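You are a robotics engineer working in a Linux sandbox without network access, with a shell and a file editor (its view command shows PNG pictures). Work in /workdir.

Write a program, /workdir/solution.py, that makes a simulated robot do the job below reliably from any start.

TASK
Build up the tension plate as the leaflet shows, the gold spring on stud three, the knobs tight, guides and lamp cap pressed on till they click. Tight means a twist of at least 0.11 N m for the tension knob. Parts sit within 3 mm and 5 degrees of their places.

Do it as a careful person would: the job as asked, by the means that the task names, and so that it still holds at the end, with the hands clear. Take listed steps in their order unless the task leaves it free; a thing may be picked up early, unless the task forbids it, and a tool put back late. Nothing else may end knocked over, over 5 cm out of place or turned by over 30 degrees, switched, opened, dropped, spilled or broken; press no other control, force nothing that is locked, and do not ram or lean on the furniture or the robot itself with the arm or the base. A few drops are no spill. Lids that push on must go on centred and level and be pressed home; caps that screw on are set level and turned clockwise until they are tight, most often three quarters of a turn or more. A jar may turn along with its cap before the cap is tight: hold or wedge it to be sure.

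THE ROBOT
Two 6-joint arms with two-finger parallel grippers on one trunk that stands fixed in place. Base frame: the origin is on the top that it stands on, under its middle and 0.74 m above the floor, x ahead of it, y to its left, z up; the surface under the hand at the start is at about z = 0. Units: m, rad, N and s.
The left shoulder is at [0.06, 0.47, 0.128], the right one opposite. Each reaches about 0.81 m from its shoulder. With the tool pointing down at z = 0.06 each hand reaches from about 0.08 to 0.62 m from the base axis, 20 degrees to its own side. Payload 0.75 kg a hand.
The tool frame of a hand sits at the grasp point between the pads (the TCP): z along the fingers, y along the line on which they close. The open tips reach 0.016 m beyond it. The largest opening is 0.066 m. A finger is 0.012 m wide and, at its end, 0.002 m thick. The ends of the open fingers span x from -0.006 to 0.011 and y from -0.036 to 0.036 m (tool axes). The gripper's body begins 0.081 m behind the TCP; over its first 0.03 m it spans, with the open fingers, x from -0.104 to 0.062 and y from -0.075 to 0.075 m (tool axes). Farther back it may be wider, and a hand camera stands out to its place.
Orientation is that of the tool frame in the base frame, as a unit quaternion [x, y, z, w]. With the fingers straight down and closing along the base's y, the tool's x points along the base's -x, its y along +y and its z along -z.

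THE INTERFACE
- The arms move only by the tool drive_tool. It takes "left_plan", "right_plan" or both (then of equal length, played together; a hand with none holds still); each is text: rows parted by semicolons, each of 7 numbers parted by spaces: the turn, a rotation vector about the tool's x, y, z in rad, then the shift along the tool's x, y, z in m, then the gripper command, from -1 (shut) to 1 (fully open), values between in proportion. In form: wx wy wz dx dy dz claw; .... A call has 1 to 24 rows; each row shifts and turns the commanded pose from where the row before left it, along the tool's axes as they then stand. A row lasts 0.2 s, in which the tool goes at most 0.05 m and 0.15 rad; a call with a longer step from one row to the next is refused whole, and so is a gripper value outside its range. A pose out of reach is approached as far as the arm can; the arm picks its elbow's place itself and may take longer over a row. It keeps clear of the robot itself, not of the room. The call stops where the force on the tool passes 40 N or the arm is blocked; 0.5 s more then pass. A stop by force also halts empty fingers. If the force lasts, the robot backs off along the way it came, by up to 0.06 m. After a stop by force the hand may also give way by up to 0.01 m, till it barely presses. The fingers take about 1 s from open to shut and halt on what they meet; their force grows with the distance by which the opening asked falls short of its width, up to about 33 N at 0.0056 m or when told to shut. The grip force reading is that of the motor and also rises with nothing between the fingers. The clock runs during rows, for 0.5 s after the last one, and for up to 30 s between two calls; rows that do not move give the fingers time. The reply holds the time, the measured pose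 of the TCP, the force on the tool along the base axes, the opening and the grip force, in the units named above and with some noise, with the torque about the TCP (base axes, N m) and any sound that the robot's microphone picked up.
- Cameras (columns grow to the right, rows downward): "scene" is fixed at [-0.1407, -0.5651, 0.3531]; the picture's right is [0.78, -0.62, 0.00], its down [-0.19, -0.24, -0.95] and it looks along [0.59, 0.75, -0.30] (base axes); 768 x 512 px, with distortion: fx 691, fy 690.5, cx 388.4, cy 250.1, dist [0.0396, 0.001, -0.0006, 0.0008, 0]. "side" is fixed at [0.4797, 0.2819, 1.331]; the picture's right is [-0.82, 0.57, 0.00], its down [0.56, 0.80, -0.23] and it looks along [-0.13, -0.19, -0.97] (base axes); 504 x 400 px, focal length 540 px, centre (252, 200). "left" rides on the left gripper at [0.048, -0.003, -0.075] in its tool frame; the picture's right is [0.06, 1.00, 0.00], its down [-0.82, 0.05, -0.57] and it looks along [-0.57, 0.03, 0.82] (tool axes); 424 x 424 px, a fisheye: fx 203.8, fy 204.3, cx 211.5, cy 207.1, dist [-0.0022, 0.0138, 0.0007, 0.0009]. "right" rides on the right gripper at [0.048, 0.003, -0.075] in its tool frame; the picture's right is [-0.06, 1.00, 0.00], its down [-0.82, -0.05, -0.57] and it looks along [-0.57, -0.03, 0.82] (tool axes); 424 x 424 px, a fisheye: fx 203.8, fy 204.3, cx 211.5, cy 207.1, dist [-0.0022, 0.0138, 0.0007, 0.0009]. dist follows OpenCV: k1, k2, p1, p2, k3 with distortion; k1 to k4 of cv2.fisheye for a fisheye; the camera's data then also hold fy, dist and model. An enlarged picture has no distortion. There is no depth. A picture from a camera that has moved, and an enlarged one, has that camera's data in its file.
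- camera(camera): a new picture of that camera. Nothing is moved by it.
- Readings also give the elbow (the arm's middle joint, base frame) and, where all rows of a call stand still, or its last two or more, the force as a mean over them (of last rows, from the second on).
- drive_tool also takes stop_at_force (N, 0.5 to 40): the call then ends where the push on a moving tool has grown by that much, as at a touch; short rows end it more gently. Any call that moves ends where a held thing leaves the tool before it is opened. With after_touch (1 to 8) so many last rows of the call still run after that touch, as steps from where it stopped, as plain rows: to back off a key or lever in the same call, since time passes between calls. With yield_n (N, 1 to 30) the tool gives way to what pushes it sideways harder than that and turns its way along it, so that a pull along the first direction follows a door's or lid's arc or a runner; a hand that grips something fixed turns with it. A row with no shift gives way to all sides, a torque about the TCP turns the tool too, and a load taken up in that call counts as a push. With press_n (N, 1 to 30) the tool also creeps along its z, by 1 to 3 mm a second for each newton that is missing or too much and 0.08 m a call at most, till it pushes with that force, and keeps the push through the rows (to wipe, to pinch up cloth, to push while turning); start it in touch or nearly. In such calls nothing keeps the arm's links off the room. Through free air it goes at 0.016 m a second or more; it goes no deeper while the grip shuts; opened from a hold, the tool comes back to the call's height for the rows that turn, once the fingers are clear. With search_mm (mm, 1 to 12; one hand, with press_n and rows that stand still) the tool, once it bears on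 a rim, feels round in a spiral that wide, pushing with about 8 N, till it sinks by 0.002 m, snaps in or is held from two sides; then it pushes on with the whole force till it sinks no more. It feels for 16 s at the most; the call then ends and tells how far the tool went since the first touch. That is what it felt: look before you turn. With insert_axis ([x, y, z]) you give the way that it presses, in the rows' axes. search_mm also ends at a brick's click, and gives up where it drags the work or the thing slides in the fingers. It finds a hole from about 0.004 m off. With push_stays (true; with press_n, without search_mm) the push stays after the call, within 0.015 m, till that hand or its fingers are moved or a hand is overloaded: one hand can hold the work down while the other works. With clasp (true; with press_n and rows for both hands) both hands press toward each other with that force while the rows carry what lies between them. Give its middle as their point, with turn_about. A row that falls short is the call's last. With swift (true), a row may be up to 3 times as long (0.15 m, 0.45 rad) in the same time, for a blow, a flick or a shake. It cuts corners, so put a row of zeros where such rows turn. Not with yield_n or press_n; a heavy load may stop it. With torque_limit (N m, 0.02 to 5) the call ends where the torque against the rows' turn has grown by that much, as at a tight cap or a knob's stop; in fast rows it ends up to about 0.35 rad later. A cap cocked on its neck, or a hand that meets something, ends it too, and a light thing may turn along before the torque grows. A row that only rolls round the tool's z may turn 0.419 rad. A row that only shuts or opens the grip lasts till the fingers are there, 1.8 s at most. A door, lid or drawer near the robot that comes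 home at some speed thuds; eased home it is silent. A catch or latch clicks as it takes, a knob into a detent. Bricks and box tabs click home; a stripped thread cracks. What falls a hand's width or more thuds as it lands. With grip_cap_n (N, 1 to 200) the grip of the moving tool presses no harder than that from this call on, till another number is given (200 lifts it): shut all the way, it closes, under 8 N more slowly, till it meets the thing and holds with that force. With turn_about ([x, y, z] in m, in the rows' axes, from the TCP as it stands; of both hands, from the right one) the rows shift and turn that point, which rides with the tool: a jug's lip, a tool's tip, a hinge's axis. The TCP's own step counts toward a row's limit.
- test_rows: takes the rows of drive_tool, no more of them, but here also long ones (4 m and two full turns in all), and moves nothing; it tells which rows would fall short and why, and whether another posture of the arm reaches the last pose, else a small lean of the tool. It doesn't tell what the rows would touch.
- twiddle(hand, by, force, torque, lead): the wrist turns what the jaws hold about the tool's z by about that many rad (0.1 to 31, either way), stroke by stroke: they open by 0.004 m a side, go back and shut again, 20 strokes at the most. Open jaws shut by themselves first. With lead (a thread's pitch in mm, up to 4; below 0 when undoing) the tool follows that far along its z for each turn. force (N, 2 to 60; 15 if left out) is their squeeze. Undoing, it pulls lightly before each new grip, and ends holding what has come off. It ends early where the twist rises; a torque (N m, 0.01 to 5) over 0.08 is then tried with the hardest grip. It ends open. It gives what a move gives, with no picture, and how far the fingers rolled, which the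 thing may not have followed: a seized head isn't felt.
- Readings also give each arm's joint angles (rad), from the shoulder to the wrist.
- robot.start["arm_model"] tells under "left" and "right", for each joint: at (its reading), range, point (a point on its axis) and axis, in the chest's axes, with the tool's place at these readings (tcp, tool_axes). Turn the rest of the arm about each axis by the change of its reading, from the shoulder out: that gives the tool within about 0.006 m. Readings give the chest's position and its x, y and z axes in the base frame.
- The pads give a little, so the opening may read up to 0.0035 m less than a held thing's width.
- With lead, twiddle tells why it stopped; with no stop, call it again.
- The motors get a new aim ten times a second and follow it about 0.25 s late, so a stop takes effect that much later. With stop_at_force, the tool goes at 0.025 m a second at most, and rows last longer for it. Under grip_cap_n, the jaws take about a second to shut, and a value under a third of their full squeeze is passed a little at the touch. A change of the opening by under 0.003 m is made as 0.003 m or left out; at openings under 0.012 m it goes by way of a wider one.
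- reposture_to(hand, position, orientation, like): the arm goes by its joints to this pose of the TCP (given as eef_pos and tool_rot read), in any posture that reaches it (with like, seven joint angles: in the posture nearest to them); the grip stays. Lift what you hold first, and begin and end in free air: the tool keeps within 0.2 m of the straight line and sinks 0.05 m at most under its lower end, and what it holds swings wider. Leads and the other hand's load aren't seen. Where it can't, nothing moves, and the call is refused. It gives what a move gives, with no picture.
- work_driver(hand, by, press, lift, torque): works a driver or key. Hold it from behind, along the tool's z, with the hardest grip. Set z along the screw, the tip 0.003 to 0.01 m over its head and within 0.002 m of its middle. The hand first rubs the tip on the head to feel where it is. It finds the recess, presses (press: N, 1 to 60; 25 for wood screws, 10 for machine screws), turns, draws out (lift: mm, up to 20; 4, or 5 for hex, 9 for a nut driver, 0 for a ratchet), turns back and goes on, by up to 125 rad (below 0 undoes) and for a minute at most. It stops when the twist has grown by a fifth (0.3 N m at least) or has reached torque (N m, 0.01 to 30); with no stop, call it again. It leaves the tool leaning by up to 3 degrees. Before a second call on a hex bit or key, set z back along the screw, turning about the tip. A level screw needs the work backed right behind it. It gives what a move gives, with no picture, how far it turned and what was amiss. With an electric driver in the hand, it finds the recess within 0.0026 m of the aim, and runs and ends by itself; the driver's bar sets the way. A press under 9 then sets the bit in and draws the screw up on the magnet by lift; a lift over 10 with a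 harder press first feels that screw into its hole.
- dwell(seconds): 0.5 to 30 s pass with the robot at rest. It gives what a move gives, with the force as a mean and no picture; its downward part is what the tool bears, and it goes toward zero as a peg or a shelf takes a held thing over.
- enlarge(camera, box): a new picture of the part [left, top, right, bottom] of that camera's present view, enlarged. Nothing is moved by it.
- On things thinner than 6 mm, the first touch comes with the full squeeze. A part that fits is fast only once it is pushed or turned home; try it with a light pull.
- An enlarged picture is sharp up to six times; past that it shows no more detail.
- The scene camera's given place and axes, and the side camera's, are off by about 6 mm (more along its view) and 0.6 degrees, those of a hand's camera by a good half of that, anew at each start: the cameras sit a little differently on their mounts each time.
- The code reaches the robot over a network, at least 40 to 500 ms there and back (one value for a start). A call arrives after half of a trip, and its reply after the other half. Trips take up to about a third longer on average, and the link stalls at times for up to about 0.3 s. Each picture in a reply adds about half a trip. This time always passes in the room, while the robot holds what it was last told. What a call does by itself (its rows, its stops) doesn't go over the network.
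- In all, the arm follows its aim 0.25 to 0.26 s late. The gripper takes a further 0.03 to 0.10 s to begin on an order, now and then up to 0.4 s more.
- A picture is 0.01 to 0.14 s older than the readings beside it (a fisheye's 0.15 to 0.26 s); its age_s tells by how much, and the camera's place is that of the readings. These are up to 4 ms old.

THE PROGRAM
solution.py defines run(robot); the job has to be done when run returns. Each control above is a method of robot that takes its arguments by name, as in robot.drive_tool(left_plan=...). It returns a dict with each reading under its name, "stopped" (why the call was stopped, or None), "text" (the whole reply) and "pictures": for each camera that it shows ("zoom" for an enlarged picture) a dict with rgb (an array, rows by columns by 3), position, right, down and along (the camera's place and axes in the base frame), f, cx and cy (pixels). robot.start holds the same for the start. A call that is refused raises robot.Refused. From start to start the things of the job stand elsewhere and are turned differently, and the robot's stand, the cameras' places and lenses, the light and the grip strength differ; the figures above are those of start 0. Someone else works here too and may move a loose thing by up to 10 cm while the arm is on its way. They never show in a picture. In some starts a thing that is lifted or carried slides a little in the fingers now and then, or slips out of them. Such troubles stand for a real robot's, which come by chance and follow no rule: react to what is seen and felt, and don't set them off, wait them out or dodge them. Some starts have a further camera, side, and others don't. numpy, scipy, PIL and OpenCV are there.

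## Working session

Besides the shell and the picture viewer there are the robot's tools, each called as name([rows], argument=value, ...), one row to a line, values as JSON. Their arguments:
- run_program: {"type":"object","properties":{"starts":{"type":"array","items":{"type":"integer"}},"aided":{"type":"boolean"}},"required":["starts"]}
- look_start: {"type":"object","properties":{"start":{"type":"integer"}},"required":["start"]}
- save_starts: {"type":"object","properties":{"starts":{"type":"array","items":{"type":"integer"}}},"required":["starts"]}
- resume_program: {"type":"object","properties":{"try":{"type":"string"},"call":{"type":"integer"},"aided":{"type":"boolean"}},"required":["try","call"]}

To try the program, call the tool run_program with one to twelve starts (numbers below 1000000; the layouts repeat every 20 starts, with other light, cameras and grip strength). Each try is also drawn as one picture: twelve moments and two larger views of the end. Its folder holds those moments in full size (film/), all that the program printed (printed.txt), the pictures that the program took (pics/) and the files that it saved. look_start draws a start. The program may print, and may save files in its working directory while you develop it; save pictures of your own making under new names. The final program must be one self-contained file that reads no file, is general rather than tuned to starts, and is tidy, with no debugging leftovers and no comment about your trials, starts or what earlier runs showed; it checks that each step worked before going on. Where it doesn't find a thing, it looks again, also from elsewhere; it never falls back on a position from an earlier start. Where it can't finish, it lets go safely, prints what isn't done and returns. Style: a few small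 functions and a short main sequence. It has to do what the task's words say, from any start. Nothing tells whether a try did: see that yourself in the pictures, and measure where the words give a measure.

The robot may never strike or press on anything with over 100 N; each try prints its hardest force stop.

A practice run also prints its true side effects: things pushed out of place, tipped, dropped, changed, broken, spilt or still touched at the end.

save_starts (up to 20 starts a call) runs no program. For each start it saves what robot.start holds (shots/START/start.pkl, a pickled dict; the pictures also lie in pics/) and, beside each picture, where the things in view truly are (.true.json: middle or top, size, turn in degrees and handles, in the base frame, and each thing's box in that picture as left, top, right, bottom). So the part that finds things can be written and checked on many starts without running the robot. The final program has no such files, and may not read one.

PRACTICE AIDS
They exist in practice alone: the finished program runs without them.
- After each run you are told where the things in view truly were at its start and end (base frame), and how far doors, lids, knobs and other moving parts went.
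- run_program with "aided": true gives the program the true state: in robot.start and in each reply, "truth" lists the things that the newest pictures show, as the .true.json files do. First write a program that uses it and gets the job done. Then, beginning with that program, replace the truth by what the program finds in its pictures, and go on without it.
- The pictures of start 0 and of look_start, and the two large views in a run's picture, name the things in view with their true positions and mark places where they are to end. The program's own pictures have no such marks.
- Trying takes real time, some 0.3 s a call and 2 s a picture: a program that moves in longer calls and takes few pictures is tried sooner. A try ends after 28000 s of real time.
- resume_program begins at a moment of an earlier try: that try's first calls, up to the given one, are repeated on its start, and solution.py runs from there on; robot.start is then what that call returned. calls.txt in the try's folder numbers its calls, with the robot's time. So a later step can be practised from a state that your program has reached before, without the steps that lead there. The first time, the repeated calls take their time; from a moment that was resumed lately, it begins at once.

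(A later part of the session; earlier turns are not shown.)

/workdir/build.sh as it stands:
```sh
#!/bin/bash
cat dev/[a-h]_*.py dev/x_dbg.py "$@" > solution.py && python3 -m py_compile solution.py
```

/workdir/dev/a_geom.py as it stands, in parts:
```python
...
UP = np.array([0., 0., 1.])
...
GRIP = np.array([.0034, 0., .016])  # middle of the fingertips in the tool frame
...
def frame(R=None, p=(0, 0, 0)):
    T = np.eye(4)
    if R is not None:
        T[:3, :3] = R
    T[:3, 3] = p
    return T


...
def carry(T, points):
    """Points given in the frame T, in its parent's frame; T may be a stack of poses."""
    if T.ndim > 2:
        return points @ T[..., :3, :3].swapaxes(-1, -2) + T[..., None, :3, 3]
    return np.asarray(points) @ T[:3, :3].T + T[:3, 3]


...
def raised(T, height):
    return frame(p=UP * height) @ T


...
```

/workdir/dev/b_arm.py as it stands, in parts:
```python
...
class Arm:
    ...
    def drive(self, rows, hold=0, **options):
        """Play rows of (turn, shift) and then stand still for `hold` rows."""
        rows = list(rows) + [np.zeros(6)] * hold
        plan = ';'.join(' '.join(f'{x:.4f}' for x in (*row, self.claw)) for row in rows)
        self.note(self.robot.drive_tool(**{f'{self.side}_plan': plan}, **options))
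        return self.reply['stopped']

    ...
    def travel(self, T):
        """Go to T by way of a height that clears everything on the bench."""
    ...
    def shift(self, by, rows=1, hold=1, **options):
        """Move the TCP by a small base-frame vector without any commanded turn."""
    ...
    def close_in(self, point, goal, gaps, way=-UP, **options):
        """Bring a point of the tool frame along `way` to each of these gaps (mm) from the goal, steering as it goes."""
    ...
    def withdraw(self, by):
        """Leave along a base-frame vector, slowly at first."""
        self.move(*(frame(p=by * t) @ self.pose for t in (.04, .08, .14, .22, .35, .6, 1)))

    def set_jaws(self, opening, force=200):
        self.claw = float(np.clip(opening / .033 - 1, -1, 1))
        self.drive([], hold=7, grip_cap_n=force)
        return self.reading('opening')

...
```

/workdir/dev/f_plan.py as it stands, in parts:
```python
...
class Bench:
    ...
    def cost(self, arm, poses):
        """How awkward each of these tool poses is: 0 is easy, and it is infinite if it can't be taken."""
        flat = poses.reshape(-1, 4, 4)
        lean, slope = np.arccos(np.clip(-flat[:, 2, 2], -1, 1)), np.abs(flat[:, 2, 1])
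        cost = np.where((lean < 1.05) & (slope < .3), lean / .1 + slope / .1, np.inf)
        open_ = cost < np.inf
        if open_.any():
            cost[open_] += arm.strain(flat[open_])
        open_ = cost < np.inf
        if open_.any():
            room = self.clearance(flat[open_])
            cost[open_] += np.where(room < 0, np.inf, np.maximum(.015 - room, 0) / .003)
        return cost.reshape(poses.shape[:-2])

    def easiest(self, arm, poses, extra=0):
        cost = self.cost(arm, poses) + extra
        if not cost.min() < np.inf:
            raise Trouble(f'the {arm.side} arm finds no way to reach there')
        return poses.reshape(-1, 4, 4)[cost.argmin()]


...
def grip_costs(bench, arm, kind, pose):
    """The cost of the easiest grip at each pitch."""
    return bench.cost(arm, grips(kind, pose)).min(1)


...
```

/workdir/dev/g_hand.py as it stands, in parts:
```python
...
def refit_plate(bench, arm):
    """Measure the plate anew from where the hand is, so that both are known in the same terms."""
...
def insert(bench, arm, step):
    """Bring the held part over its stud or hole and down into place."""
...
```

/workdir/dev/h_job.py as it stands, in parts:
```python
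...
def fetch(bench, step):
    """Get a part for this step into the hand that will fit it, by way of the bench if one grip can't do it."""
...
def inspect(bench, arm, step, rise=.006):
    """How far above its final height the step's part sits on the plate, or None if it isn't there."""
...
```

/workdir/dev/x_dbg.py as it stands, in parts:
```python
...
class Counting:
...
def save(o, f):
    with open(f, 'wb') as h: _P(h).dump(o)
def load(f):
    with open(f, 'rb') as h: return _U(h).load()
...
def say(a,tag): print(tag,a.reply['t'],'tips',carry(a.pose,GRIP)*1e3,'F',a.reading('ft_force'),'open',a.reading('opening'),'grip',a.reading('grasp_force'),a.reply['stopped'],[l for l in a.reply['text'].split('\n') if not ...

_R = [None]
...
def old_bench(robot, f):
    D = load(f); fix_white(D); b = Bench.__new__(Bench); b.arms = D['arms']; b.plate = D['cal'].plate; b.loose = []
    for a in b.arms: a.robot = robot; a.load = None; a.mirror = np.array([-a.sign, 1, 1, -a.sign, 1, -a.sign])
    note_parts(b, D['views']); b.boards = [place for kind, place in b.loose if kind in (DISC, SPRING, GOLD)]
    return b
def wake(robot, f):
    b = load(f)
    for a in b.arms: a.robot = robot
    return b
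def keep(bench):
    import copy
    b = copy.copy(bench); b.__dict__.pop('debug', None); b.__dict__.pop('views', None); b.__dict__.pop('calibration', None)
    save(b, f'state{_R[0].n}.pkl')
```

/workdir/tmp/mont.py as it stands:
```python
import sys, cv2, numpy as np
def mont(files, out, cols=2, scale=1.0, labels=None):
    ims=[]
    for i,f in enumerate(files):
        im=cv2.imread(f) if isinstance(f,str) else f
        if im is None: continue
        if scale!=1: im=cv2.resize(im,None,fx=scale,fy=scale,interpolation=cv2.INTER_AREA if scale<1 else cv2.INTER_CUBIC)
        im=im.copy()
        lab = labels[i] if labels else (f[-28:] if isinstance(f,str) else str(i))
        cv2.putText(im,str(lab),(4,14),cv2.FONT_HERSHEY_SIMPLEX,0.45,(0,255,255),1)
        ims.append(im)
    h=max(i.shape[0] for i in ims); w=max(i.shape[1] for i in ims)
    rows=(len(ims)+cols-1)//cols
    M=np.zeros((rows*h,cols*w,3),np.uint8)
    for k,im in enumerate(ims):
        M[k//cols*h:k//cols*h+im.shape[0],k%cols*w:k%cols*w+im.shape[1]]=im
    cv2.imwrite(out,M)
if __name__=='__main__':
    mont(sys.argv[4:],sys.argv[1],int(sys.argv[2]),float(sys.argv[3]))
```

```bash
cd /workdir; cat > dev/exp9.py <<'E'
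def xpress(bench, arm, step):
    top = carry(bench.plate, step.site + UP * (step.foot + step.kind.height))
    T = bench.easiest(arm, frame(p=top) @ SPINS @ PITCHES[:, None] @ frame(p=-GRIP))
    arm.claw = -1; arm.travel(raised(T, .035)); arm.set_jaws(0); refit_plate(bench, arm)
    top = carry(bench.plate, step.site + UP * (step.foot + step.kind.height))
    arm.close_in(GRIP, top, (20, 14, 10, 8), stop_at_force=10); say(arm, 'over'); keep(bench)
    arm.close_in(GRIP, top, (6, 4, 2, 0, -2), stop_at_force=5); say(arm, 'touch'); print(top * 1e3)
    for f in (10, 20, 30):
        arm.drive([], hold=12, press_n=f); say(arm, f'press {f}')
    arm.shift(-UP * .02, rows=10, hold=3); say(arm, 'more'); print(arm.reply['text'])
    arm.withdraw(UP * .05); arm.set_jaws(.04); inspect(bench, arm, step)
def run(robot):
    robot = _R[0] = Counting(robot); robot.n = 82
    bench = old_bench(robot, '/workdir/runs/013_start19/state82.pkl')
    try:
        for step in (STEPS[-1], STEPS[-2]):
            arm = fetch(bench, step); keep(bench)
            insert(bench, arm, step); inspect(bench, arm, step); keep(bench)
            xpress(bench, arm, step)
    finally:
        pickle.dump(robot.log, open('log.pkl', 'wb')); save(getattr(bench, 'debug', None), 'debug.pkl')
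E
./build.sh dev/exp9.py
```

```text
(no output)
```

resume_program(try="013_start19", call=82)

```text
start 19: the program crashed; ended at 249 s after 4 calls; force stops 0; side effects: none; picture: runs/019_start19/film.png
truly, at the start (base frame, m): tension plate middle [0.367, 0.161, 0.039], turned -174.0 degrees; felt washer middle [0.289, 0.509, 0.027], turned 0.0 degrees; tension disc middle [0.359, 0.508, 0.029], turned 0.0 degrees; spring seat middle [0.429, 0.508, 0.029], turned 0.0 degrees; spring middle [0.358, -0.086, 0.03], turned 0.0 degrees; felt washer middle [0.289, 0.447, 0.027], turned 0.0 degrees; tension disc middle [0.359, 0.446, 0.029], turned 0.0 degrees; spring seat middle [0.429, 0.446, 0.029], turned 0.0 degrees; spring middle [0.358, 0.038, 0.03], turned 0.0 degrees; felt washer middle [0.289, 0.385, 0.027], turned 0.0 degrees; tension disc middle [0.359, 0.384, 0.029], turned 0.0 degrees; spring seat middle [0.429, 0.384, 0.029], turned 0.0 degrees; spring middle [0.358, -0.024, 0.03], turned 0.0 degrees; tension knob middle [0.428, 0.038, 0.031], turned 0.0 degrees; thread guide middle [0.515, 0.219, 0.013], turned 44.0 degrees; tension knob middle [0.428, -0.024, 0.031], turned 0.0 degrees
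truly, at the end (base frame, m): tension plate middle [0.367, 0.161, 0.039], turned -174.0 degrees; felt washer middle [0.289, 0.509, 0.027], turned 0.0 degrees; tension disc middle [0.359, 0.508, 0.029], turned 0.0 degrees; spring seat middle [0.429, 0.508, 0.029], turned 0.0 degrees; spring middle [0.358, -0.086, 0.03], turned 0.0 degrees; felt washer middle [0.289, 0.447, 0.027], turned 0.0 degrees; tension disc middle [0.359, 0.446, 0.029], turned 0.0 degrees; spring seat middle [0.429, 0.446, 0.029], turned 0.0 degrees; spring middle [0.358, 0.038, 0.03], turned 0.0 degrees; felt washer middle [0.289, 0.385, 0.027], turned 0.0 degrees; tension disc middle [0.359, 0.384, 0.029], turned 0.0 degrees; spring seat middle [0.429, 0.384, 0.029], turned 0.0 degrees; spring middle [0.358, -0.024, 0.03], turned 0.0 degrees; tension knob middle [0.428, 0.038, 0.031], turned 0.0 degrees; thread guide middle [0.515, 0.219, 0.013], turned 44.0 degrees; tension knob middle [0.428, -0.024, 0.031], turned 0.0 degrees
Traceback (most recent call last):
  File "solution.py", line 1239, in run
    arm = fetch(bench, step); keep(bench)
  File "solution.py", line 1114, in fetch
    pose = find(bench, step.kind, near)
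  File "solution.py", line 982, in find
    pose = measure(bench, *part)
  File "solution.py", line 970, in measure
    dbg('measured', kind.name, 'spot', place * 1e3, 'foot', pose[:3, 3] * 1e3, 'axis', pose[:3, 2], np.array([f[1] for f in fits]))
    ~~~^^^^^^^^^^^^^^^^^^^^^^^^^^^^^^^^^^^^^^^^^^^^^^^^^^^^^^^^^^^^^^^^^^^^^^^^^^^^^^^^^^^^^^^^^^^^^^^^^^^^^^^^^^^^^^^^^^^^^^^^^^^^
  File "solution.py", line 1209, in dbg
    print(f'[{r.n} {r.log[-1][3]["t"]:.0f}]' if r is not None and r.log else '', *a, flush=True)
                    ~~~~~~~~~~~~^^^^^
KeyError: 't'
```

```bash
cd /workdir; python3 - <<'E'
s=open('dev/x_dbg.py').read()
s=s.replace('''{r.log[-1][3]["t"]:.0f}''','''{next((l[3]["t"] for l in r.log[::-1] if "t" in l[3]), 0):.0f}''')
open('dev/x_dbg.py','w').write(s)
E
./build.sh dev/exp9.py
```

```text
(no output)
```

resume_program(try="013_start19", call=82)

```text
start 19: the program crashed; ended at 386 s after 74 calls; force stops 1, the hardest at 45 N; side effects: tension guide1 is still touched; picture: runs/020_start19/film.png
truly, at the start (base frame, m): tension plate middle [0.367, 0.161, 0.039], turned -174.0 degrees; felt washer middle [0.289, 0.509, 0.027], turned 0.0 degrees; tension disc middle [0.359, 0.508, 0.029], turned 0.0 degrees; spring seat middle [0.429, 0.508, 0.029], turned 0.0 degrees; spring middle [0.358, -0.086, 0.03], turned 0.0 degrees; felt washer middle [0.289, 0.447, 0.027], turned 0.0 degrees; tension disc middle [0.359, 0.446, 0.029], turned 0.0 degrees; spring seat middle [0.429, 0.446, 0.029], turned 0.0 degrees; spring middle [0.358, 0.038, 0.03], turned 0.0 degrees; felt washer middle [0.289, 0.385, 0.027], turned 0.0 degrees; tension disc middle [0.359, 0.384, 0.029], turned 0.0 degrees; spring seat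 middle [0.429, 0.384, 0.029], turned 0.0 degrees; spring middle [0.358, -0.024, 0.03], turned 0.0 degrees; tension knob middle [0.428, 0.038, 0.031], turned 0.0 degrees; thread guide middle [0.515, 0.219, 0.013], turned 44.0 degrees; tension knob middle [0.428, -0.024, 0.031], turned 0.0 degrees
truly, at the end (base frame, m): tension plate middle [0.367, 0.161, 0.039], turned -174.0 degrees; felt washer middle [0.289, 0.508, 0.027], turned 0.0 degrees; tension disc middle [0.359, 0.508, 0.029], turned 0.0 degrees; spring middle [0.358, -0.086, 0.03], turned 0.0 degrees; felt washer middle [0.289, 0.446, 0.027], turned 0.0 degrees; tension disc middle [0.359, 0.446, 0.029], turned 0.0 degrees; spring seat middle [0.429, 0.446, 0.029], turned 0.0 degrees; spring middle [0.359, 0.038, 0.03], turned 0.0 degrees; felt washer middle [0.289, 0.384, 0.027], turned 0.0 degrees; tension disc middle [0.359, 0.384, 0.029], turned 0.0 degrees; spring seat middle [0.429, 0.384, 0.029], turned 0.0 degrees; spring middle [0.358, -0.024, 0.03], turned 0.0 degrees; tension knob middle [0.429, 0.038, 0.031], turned 0.0 degrees; thread guide middle [0.516, 0.218, 0.013], turned -47.0 degrees; tension knob middle [0.428, -0.024, 0.031], turned 0.0 degrees; thread guide middle [0.227, 0.014, 0.055], turned -134.0 degrees
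179.87  47.89] F [-0.2, 0.0, 0.8] open 0.0 grip 0.2 stopped in row 4 (left hand): the force on the tool passed its limit at 45 N (the readings are from after the stop); the commanded pose is now the measured one ['stops so far: 1, the hardest at 45 N', 'stopped in row 4 (left hand): the force on the tool passed its limit at 45 N (the readings are from after the stop); the commanded pose is now the measured one']
t: 346.6
left_eef_pos: [0.271, 0.1893, 0.0629]
left_tool_rot: [0.999, -0.048, 0.014, -0.016]
left_ft_force: [-0.2, 0.0, 0.8]
left_moment: [-0.04, -0.01, 0.0]
left_opening: 0.0
left_grasp_force: 0.2
left_joint angles: [0.949, 0.126, 0.0, 1.993, -0.049, 1.033, -2.262]
left_elbow: [0.116, 0.3911, 0.4181]
right_eef_pos: [0.2951, -0.4552, 0.2577]
right_tool_rot: [0.061, 0.998, -0.017, -0.012]
right_ft_force: [-0.2, -0.1, 0.6]
right_moment: [0.0, -0.03, 0.03]
right_opening: 0.066
right_grasp_force: 0.1
right_joint angles: [0.089, -0.386, 0.0, 1.859, -0.031, 1.696, 0.206]
right_elbow: [0.003, -0.475, 0.428]
left joints allow a turn about the tool's z of: [0.698, -5.236]
chest position: [-0.0, 0.0, 0.128]
chest axes: [[1.0, 0.0, 0.0], [0.0, 1.0, 0.0], [0.0, 0.0, 1.0]]
stops so far: 1, the hardest at 45 N
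stopped in row 4 (left hand): the force on the tool passed its limit at 45 N (the readings are from after the stop); the commanded pose is now the measured one
[139 352]    plate [ 0.23  0.27 -0.05 -0.49  0.41 -0.14] [0.49 0.97 0.46 0.  ]
[140 352]   inspect lamp cap [-0.44  0.43  0.37 -0.08  0.14  0.  ] 0.82
[145 365] measured thread guide spot [236.81  13.44  20.  ] foot [246.11   0.27  11.1 ] axis [-0.67  0.74  0.03] [0.17 0.65]
[145 365]  direct 19.7 left -60
[147 371]   pick left pitch -60 lean 30 stretch 0.392 moved [0.02 0.58 0.38] 0.67
[153 380]    at [-0.32  0.32 -0.4 ] None
[156 386]    load thread guide [22.17  0.15 25.41] change [ 0.88  0.37 -0.87 -0.91  1.07 -0.  ] 0.61 0.0116
Traceback (most recent call last):
  File "solution.py", line 1240, in run
    insert(bench, arm, step); inspect(bench, arm, step); keep(bench)
    ~~~~~~^^^^^^^^^^^^^^^^^^
  File "solution.py", line 1072, in insert
    raise Trouble(f'the {step.kind.name} can not be brought to its place')
<run_path>.Trouble: the thread guide can not be brought to its place
```

```bash
cd /workdir; cut -c1-330 runs/020_start19/printed.txt
```

```text
[86 249] measured lamp cap spot [212.72 227.55  20.  ] foot [212.83 227.05   7.34] axis [-0.01 -0.01  1.  ] [0.68 0.38]
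[86 249]  direct 0.0 left 0
[88 252]   pick left pitch 0 lean 0 stretch 0.302 moved [ 0.15  0.1  -0.22] 0.75
[94 261]    at [0.09 0.21 0.09] None
[97 267]    load lamp cap [ 4.81  0.36 19.86] change [-0.06  0.33 -0.63 -0.21  0.12 -0.  ] 0.76 0.0182
[101 282]    plate [-0.22 -0.19 -0.16 -0.45  1.89 -1.18] [0.61 0.92 0.38 0.24]
[101 282]   insert left cost 2.0 stretch 0.387 rim 0.7972972972972973
[103 284]    plate [ 0.11  0.98 -0.02 -0.55 -1.57 -3.81] [0.15 0.68 0.   0.  ]
[104 284]    load lamp cap [ 4.82  0.33 19.91] change [ 0.45  0.79  0.14  0.11  0.02 -0.  ] 0.72 0.0182
[110 293]    gate [ 0.45 -0.24 -0.11] tilt [-0.1   0.34]
[114 299]    down [ 0.66 -0.3  -8.19] of 9.2 [-0.4, 0.8, 7.7] None
[117 304]    plate [ 0.29  0.21 -0.    0.25  0.76  1.78] [0.76 0.89 0.   0.  ]
[118 304]   inspect lamp cap [-0.56 -0.17  1.37 -0.1   0.1   0.  ] 0.81
[123 322]    plate [-0.72 -0.19 -0.32 -0.61  0.79 -0.95] [0.47 0.73 0.43 0.  ]
over 328.1 tips [276.54 181.71  56.99] F [0.8, -0.8, 1.2] open 0.0 grip 24.4 None []
touch 335.3 tips [277.17 182.07  48.57] F [-0.1, 1.4, 5.6] open 0.0 grip 24.8 None []
[276.57 181.85  49.1 ]
press 10 338.6 tips [277.3  181.95  48.5 ] F [-0.9, 1.0, 9.7] open 0.0 grip 25.0 None []
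press 20 341.9 tips [277.21 181.28  47.27] F [-4.8, 3.6, 20.2] open 0.0 grip 24.6 None ['heard: snap']
press 30 345.1 tips [277.61 180.71  47.25] F [-8.2, 8.7, 32.2] open 0.0 grip 25.3 None []
more 346.6 tips [277.24 179.87  47.89] F [-0.2, 0.0, 0.8] open 0.0 grip 0.2 stopped in row 4 (left hand): the force on the tool passed its limit at 45 N (the readings are from after the stop); the commanded pose is now the measured one ['stops so far: 1, the hardest at 45 N', 'stopped in row 4 (left hand): the force on the tool 
t: 346.6
left_eef_pos: [0.271, 0.1893, 0.0629]
left_tool_rot: [0.999, -0.048, 0.014, -0.016]
left_ft_force: [-0.2, 0.0, 0.8]
left_moment: [-0.04, -0.01, 0.0]
left_opening: 0.0
left_grasp_force: 0.2
left_joint angles: [0.949, 0.126, 0.0, 1.993, -0.049, 1.033, -2.262]
left_elbow: [0.116, 0.3911, 0.4181]
right_eef_pos: [0.2951, -0.4552, 0.2577]
right_tool_rot: [0.061, 0.998, -0.017, -0.012]
right_ft_force: [-0.2, -0.1, 0.6]
right_moment: [0.0, -0.03, 0.03]
right_opening: 0.066
right_grasp_force: 0.1
right_joint angles: [0.089, -0.386, 0.0, 1.859, -0.031, 1.696, 0.206]
right_elbow: [0.003, -0.475, 0.428]
left joints allow a turn about the tool's z of: [0.698, -5.236]
chest position: [-0.0, 0.0, 0.128]
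chest axes: [[1.0, 0.0, 0.0], [0.0, 1.0, 0.0], [0.0, 0.0, 1.0]]
stops so far: 1, the hardest at 45 N
stopped in row 4 (left hand): the force on the tool passed its limit at 45 N (the readings are from after the stop); the commanded pose is now the measured one
[139 352]    plate [ 0.23  0.27 -0.05 -0.49  0.41 -0.14] [0.49 0.97 0.46 0.  ]
[140 352]   inspect lamp cap [-0.44  0.43  0.37 -0.08  0.14  0.  ] 0.82
[145 365] measured thread guide spot [236.81  13.44  20.  ] foot [246.11   0.27  11.1 ] axis [-0.67  0.74  0.03] [0.17 0.65]
[145 365]  direct 19.7 left -60
[147 371]   pick left pitch -60 lean 30 stretch 0.392 moved [0.02 0.58 0.38] 0.67
[153 380]    at [-0.32  0.32 -0.4 ] None
[156 386]    load thread guide [22.17  0.15 25.41] change [ 0.88  0.37 -0.87 -0.91  1.07 -0.  ] 0.61 0.0116
Traceback (most recent call last):
  File "solution.py", line 1240, in run
    insert(bench, arm, step); inspect(bench, arm, step); keep(bench)
    ~~~~~~^^^^^^^^^^^^^^^^^^
  File "solution.py", line 1072, in insert
    raise Trouble(f'the {step.kind.name} can not be brought to its place')
<run_path>.Trouble: the thread guide can not be brought to its place
```

```bash
cd /workdir; ls runs/020_start19/ | head -20; python3 - <<'E'
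import pickle
L=pickle.load(open('/workdir/runs/020_start19/log.pkl','rb'))
for n,name,kw,r in L:
    if 'heard' in r['text']: print(n,[k for k in r if not k.startswith(('left','right'))], r.get('heard'))
s=open('dev/f_plan.py').read()
s=s.replace("(lean < 1.05) & (slope < .3)","(lean < 1.15) & (slope < .3)")
open('dev/f_plan.py','w').write(s)
s=open('dev/exp9.py').read()
s=s[:s.index('def run')].replace("print(arm.reply['text'])","").replace("arm.shift(-UP * .02, rows=10, hold=3); say(arm, 'more'); ","")
s+='''def run(robot):
    robot = _R[0] = Counting(robot); robot.n = 156
    bench = wake(robot, '/workdir/runs/020_start19/state156.pkl'); arm = bench.arms[0]
    try:
        step = STEPS[-2]
        insert(bench, arm, step); inspect(bench, arm, step); keep(bench)
        xpress(bench, arm, step)
        global direct_plan
        def direct_plan(bench, kind, pose, goal):
            totals = np.array([grip_costs(bench, arm, kind, pose) + grip_costs(bench, arm, kind, goal) for arm in bench.arms])
            totals[:, :44] = np.inf; totals[:, 45:] = np.inf
            k, pitch = np.unravel_index(totals.argmin(), totals.shape)
            return totals.min(), bench.arms[k], pitch
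        step = STEPS[-3]
        arm = fetch(bench, step); keep(bench)
        insert(bench, arm, step); inspect(bench, arm, step); keep(bench)
        xpress(bench, arm, step)
    finally:
        pickle.dump(robot.log, open('log.pkl', 'wb')); save(getattr(bench, 'debug', None), 'debug.pkl')
'''
open('dev/exp9.py','w').write(s)
E
./build.sh dev/exp9.py
```

```text
calls.txt
debug.pkl
film
film.png
log.pkl
pics
printed.txt
solution.py
state118.pkl
state127.pkl
state156.pkl
state97.pkl
134 ['stopped', 'text', 't', 'chest position', 'chest axes', 'heard'] snap
```

resume_program(try="020_start19", call=156)

```text
start 19: the program crashed; ended at 583 s after 105 calls; force stops 1, the hardest at 45 N; side effects: tension guide0 is still touched; picture: runs/021_start19/film.png
truly, at the start (base frame, m): tension plate middle [0.367, 0.161, 0.039], turned -174.0 degrees; felt washer middle [0.289, 0.509, 0.027], turned 0.0 degrees; tension disc middle [0.359, 0.508, 0.029], turned 0.0 degrees; spring seat middle [0.429, 0.508, 0.029], turned 0.0 degrees; spring middle [0.358, -0.086, 0.03], turned 0.0 degrees; felt washer middle [0.289, 0.447, 0.027], turned 0.0 degrees; tension disc middle [0.359, 0.446, 0.029], turned 0.0 degrees; spring seat middle [0.429, 0.446, 0.029], turned 0.0 degrees; spring middle [0.358, 0.038, 0.03], turned 0.0 degrees; felt washer middle [0.289, 0.385, 0.027], turned 0.0 degrees; tension disc middle [0.359, 0.384, 0.029], turned 0.0 degrees; spring seat middle [0.429, 0.384, 0.029], turned 0.0 degrees; spring middle [0.358, -0.024, 0.03], turned 0.0 degrees; tension knob middle [0.428, 0.038, 0.031], turned 0.0 degrees; thread guide middle [0.515, 0.219, 0.013], turned 44.0 degrees; tension knob middle [0.428, -0.024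, 0.031], turned 0.0 degrees
truly, at the end (base frame, m): tension plate middle [0.367, 0.161, 0.039], turned -174.0 degrees; felt washer middle [0.289, 0.508, 0.027], turned 0.0 degrees; tension disc middle [0.359, 0.508, 0.029], turned 0.0 degrees; spring seat middle [0.429, 0.508, 0.029], turned 0.0 degrees; spring middle [0.359, -0.086, 0.03], turned 0.0 degrees; felt washer middle [0.289, 0.446, 0.027], turned 0.0 degrees; tension disc middle [0.359, 0.446, 0.029], turned 0.0 degrees; spring seat middle [0.429, 0.446, 0.029], turned 0.0 degrees; spring middle [0.359, 0.038, 0.03], turned 0.0 degrees; felt washer middle [0.289, 0.384, 0.027], turned 0.0 degrees; tension disc middle [0.359, 0.384, 0.029], turned 0.0 degrees; spring seat middle [0.429, 0.384, 0.029], turned 0.0 degrees; spring middle [0.359, -0.024, 0.03], turned 0.0 degrees; tension knob middle [0.429, 0.038, 0.031], turned 0.0 degrees; thread guide middle [0.23, 0.064, 0.056], turned -26.0 degrees; tension knob middle [0.429, -0.024, 0.031], turned 0.0 degrees
: 1, the hardest at 45 N']
touch 504.7 tips [317.47 190.23  44.26] F [0.2, 0.1, 1.8] open 0.0 grip 25.6 None ['stops so far: 1, the hardest at 45 N']
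[318.05 190.39  46.3 ]
press 10 507.9 tips [315.27 190.47  38.73] F [-2.7, 1.6, 10.7] open 0.0 grip 25.7 None ['stops so far: 1, the hardest at 45 N']
press 20 511.1 tips [315.33 190.43  38.66] F [-5.3, 6.6, 22.2] open 0.0 grip 26.0 None ['stops so far: 1, the hardest at 45 N']
press 30 514.3 tips [315.53 190.19  38.7 ] F [-10.3, 9.9, 31.8] open 0.0 grip 25.7 None ['stops so far: 1, the hardest at 45 N']
[235 520]    plate [-0.34 -0.25  1.4   0.66  0.49  3.5 ] [0.51 0.65 0.49 0.  ]
[236 520]   inspect thread guide [ 1.09 -0.37 -0.68 -0.13  0.06  0.  ] 0.2
[240 529] measured thread guide spot [518.07 217.35  20.  ] foot [534.24 224.13  13.95] axis [-0.74 -0.67  0.01] [0.18 0.7 ]
[240 529]  direct inf left -180
[244 544]  relay 33.7 left -80 [[-0.5  -0.87  0.  ]
 [ 0.24  0.07  0.01]]
[248 560]   pick left pitch -80 lean 18 stretch 0.472 moved [ 0.41 -0.27 -1.27] 0.5
[255 571]    at [ 1.1  -0.26  0.68] None
[258 576]    load thread guide [23.32  0.77 17.36] change [-1.01  0.68 -0.42  0.61  2.43 -0.  ] 0.52 0.0116
[260 582]    load thread guide [22.24  0.42 19.87] change [ 2.49 -0.51  1.5  -0.82 -1.56  0.  ] 0.51 0.0116
Traceback (most recent call last):
  File "solution.py", line 1248, in run
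    arm = fetch(bench, step); keep(bench)
  File "solution.py", line 1124, in fetch
    set_down(bench, arm, step.kind, stage)
    ~~~~~~~~^^^^^^^^^^^^^^^^^^^^^^^^^^^^^^
  File "solution.py", line 1034, in set_down
    stopped = arm.shift(-UP * left, rows=int(left / .002) + 1, stop_at_force=5)
  File "solution.py", line 338, in shift
    stopped = self.drive([np.r_[0, 0, 0, s] for s in steps], hold, **options)
  File "solution.py", line 273, in drive
    self.note(self.robot.drive_tool(**{f'{self.side}_plan': plan}, **options))
              ~~~~~~~~~~~~~~~~~~~~~^^^^^^^^^^^^^^^^^^^^^^^^^^^^^^^^^^^^^^^^^^
  File "solution.py", line 1173, in call
    r = f(**kw); s.n += 1
Refused: the rows must be a list of 1 to 24 entries
```

```bash
cd /workdir; cut -c1-260 runs/021_start19/printed.txt
```

```text
[160 400]    plate [ 0.71 -0.56 -0.17 -0.39 -0.72 -0.14] [0.78 0.   0.62 0.51]
[160 400]   insert left cost 25.6 stretch 0.266 rim 0.918918918918919
[162 403]    plate [-1.02  0.09 -0.28  1.33 -0.61 -1.06] [0.86 0.   0.69 0.41]
[163 403]    load thread guide [21.53  0.85 30.84] change [ 4.65  0.69 -2.11  1.4  -0.73 -0.  ] 0.54 0.0116
[169 413]    gate [-0.72  1.2  -0.02] tilt [-0.68 -1.79]
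[172 417]    down [ 4.71 -1.76 -1.22] of 9.2 [0.7, -1.0, -0.7] stopped in row 3 (left hand): the force 
[175 421]    plate [ 1.01  0.12 -0.09  0.13 -0.9   0.45] [0.92 0.   0.7  0.3 ]
[176 421]    load thread guide [19.85  1.59 32.16] change [ 1.73  0.78  0.93  2.34 -1.32 -0.  ] 0.42 0.0116
[182 430]    gate [ 0.04  1.74 -0.77] tilt [-1.65 -1.98]
[184 433]    down [ 1.18  0.62 -0.92] of 9.2 [1.0, -0.6, 0.0] stopped in row 3 (left hand): the force 
[187 438]    plate [-0.31 -0.    0.24 -0.43 -0.39  0.1 ] [0.93 0.   0.72 0.24]
[188 438]    load thread guide [19.95  1.51 31.59] change [-1.13  0.02  0.42 -0.36  0.24 -0.  ] 0.42 0.0116
[194 447]    gate [0.34 1.47 0.41] tilt [0.72 0.61]
[198 453]    down [ 8.36  1.53 -4.11] of 9.2 [5.3, 3.6, 17.9] None
[201 457]    plate [ 0.85 -0.06  0.11 -0.26 -1.05  0.66] [0.88 0.05 0.7  0.19]
[202 457]    load thread guide [18.64  2.1  30.21] change [-0.99  0.65  2.29  0.45  2.19  0.  ] 0.4 0.0116
[208 466]    gate [0.45 0.94 0.93] tilt [ 2.  -0.7]
[212 472]    down [ 5.38  1.82 -6.2 ] of 9.2 [1.3, 4.2, 12.6] None
[215 477]    plate [-4.22  0.41  0.21 -0.43 -1.13  0.84] [0.95 0.   0.7  0.27]
[216 477]   inspect thread guide [-0.18  0.07 -6.34 -0.01  0.23  0.  ] 0.16
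[220 491]    plate [0.53 0.39 0.74 0.16 0.61 2.05] [0.7  0.19 0.39 0.16]
over 497.6 tips [318.61 190.88  53.27] F [0.4, 0.0, -0.1] open 0.0 grip 25.6 None ['stops so far: 1, the hardest at 45 N']
touch 504.7 tips [317.47 190.23  44.26] F [0.2, 0.1, 1.8] open 0.0 grip 25.6 None ['stops so far: 1, the hardest at 45 N']
[318.05 190.39  46.3 ]
press 10 507.9 tips [315.27 190.47  38.73] F [-2.7, 1.6, 10.7] open 0.0 grip 25.7 None ['stops so far: 1, the hardest at 45 N']
press 20 511.1 tips [315.33 190.43  38.66] F [-5.3, 6.6, 22.2] open 0.0 grip 26.0 None ['stops so far: 1, the hardest at 45 N']
press 30 514.3 tips [315.53 190.19  38.7 ] F [-10.3, 9.9, 31.8] open 0.0 grip 25.7 None ['stops so far: 1, the hardest at 45 N']
[235 520]    plate [-0.34 -0.25  1.4   0.66  0.49  3.5 ] [0.51 0.65 0.49 0.  ]
[236 520]   inspect thread guide [ 1.09 -0.37 -0.68 -0.13  0.06  0.  ] 0.2
[240 529] measured thread guide spot [518.07 217.35  20.  ] foot [534.24 224.13  13.95] axis [-0.74 -0.67  0.01] [0.18 0.7 ]
[240 529]  direct inf left -180
[244 544]  relay 33.7 left -80 [[-0.5  -0.87  0.  ]
 [ 0.24  0.07  0.01]]
[248 560]   pick left pitch -80 lean 18 stretch 0.472 moved [ 0.41 -0.27 -1.27] 0.5
[255 571]    at [ 1.1  -0.26  0.68] None
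[258 576]    load thread guide [23.32  0.77 17.36] change [-1.01  0.68 -0.42  0.61  2.43 -0.  ] 0.52 0.0116
[260 582]    load thread guide [22.24  0.42 19.87] change [ 2.49 -0.51  1.5  -0.82 -1.56  0.  ] 0.51 0.0116
Traceback (most recent call last):
  File "solution.py", line 1248, in run
    arm = fetch(bench, step); keep(bench)
  File "solution.py", line 1124, in fetch
    set_down(bench, arm, step.kind, stage)
    ~~~~~~~~^^^^^^^^^^^^^^^^^^^^^^^^^^^^^^
  File "solution.py", line 1034, in set_down
    stopped = arm.shift(-UP * left, rows=int(left / .002) + 1, stop_at_force=5)
  File "solution.py", line 338, in shift
    stopped = self.drive([np.r_[0, 0, 0, s] for s in steps], hold, **options)
  File "solution.py", line 273, in drive
    self.note(self.robot.drive_tool(**{f'{self.side}_plan': plan}, **options))
              ~~~~~~~~~~~~~~~~~~~~~^^^^^^^^^^^^^^^^^^^^^^^^^^^^^^^^^^^^^^^^^^
  File "solution.py", line 1173, in call
    r = f(**kw); s.n += 1
Refused: the rows must be a list of 1 to 24 entries
```

```bash
cd /workdir; ls runs/021_start19/pics | grep png | tr '\n' ' '; ls runs/021_start19/film; grep -n "" runs/021_start19/calls.txt | sed -n '156,166p' | cut -c1-160
```

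```text
193_zoom.png 198_left.png 200_left.png 201_zoom.png 214_left.png 215_zoom.png 227_left.png 228_zoom.png 241_left.png 242_zoom.png 256_left.png 257_zoom.png 262_left.png 278_left.png 279_zoom.png 281_zoom.png 283_zoom.png 288_left.png 292_zoom.png 303_zoom.png 305_zoom.png 00_235s.png
01_264s.png
02_282s.png
03_316s.png
04_332s.png
05_371s.png
06_391s.png
07_436s.png
08_459s.png
09_511s.png
10_540s.png
11_583s.png
156:156 386.0 s enlarge
157:157 391.5 s drive_tool
158:158 396.7 s drive_tool
159:159 400.5 s drive_tool
160:160 400.8 s camera
161:161 403.1 s drive_tool
162:162 403.4 s camera
163:163 403.9 s enlarge
164:164 405.5 s drive_tool
165:165 406.9 s drive_tool
166:166 408.2 s drive_tool
```

```bash
cd /workdir/runs/021_start19; python3 ../../tmp/mont.py ../../tmp/a.png 4 0.75 pics/198_left.png pics/200_left.png pics/201_zoom.png pics/215_zoom.png pics/242_zoom.png pics/257_zoom.png pics/262_left.png pics/279_zoom.png pics/288_left.png pics/292_zoom.png pics/303_zoom.png pics/305_zoom.png; python3 -c "
import cv2;print(cv2.imread('pics/201_zoom.png').shape)"
```

```text
(424, 424, 3)
```

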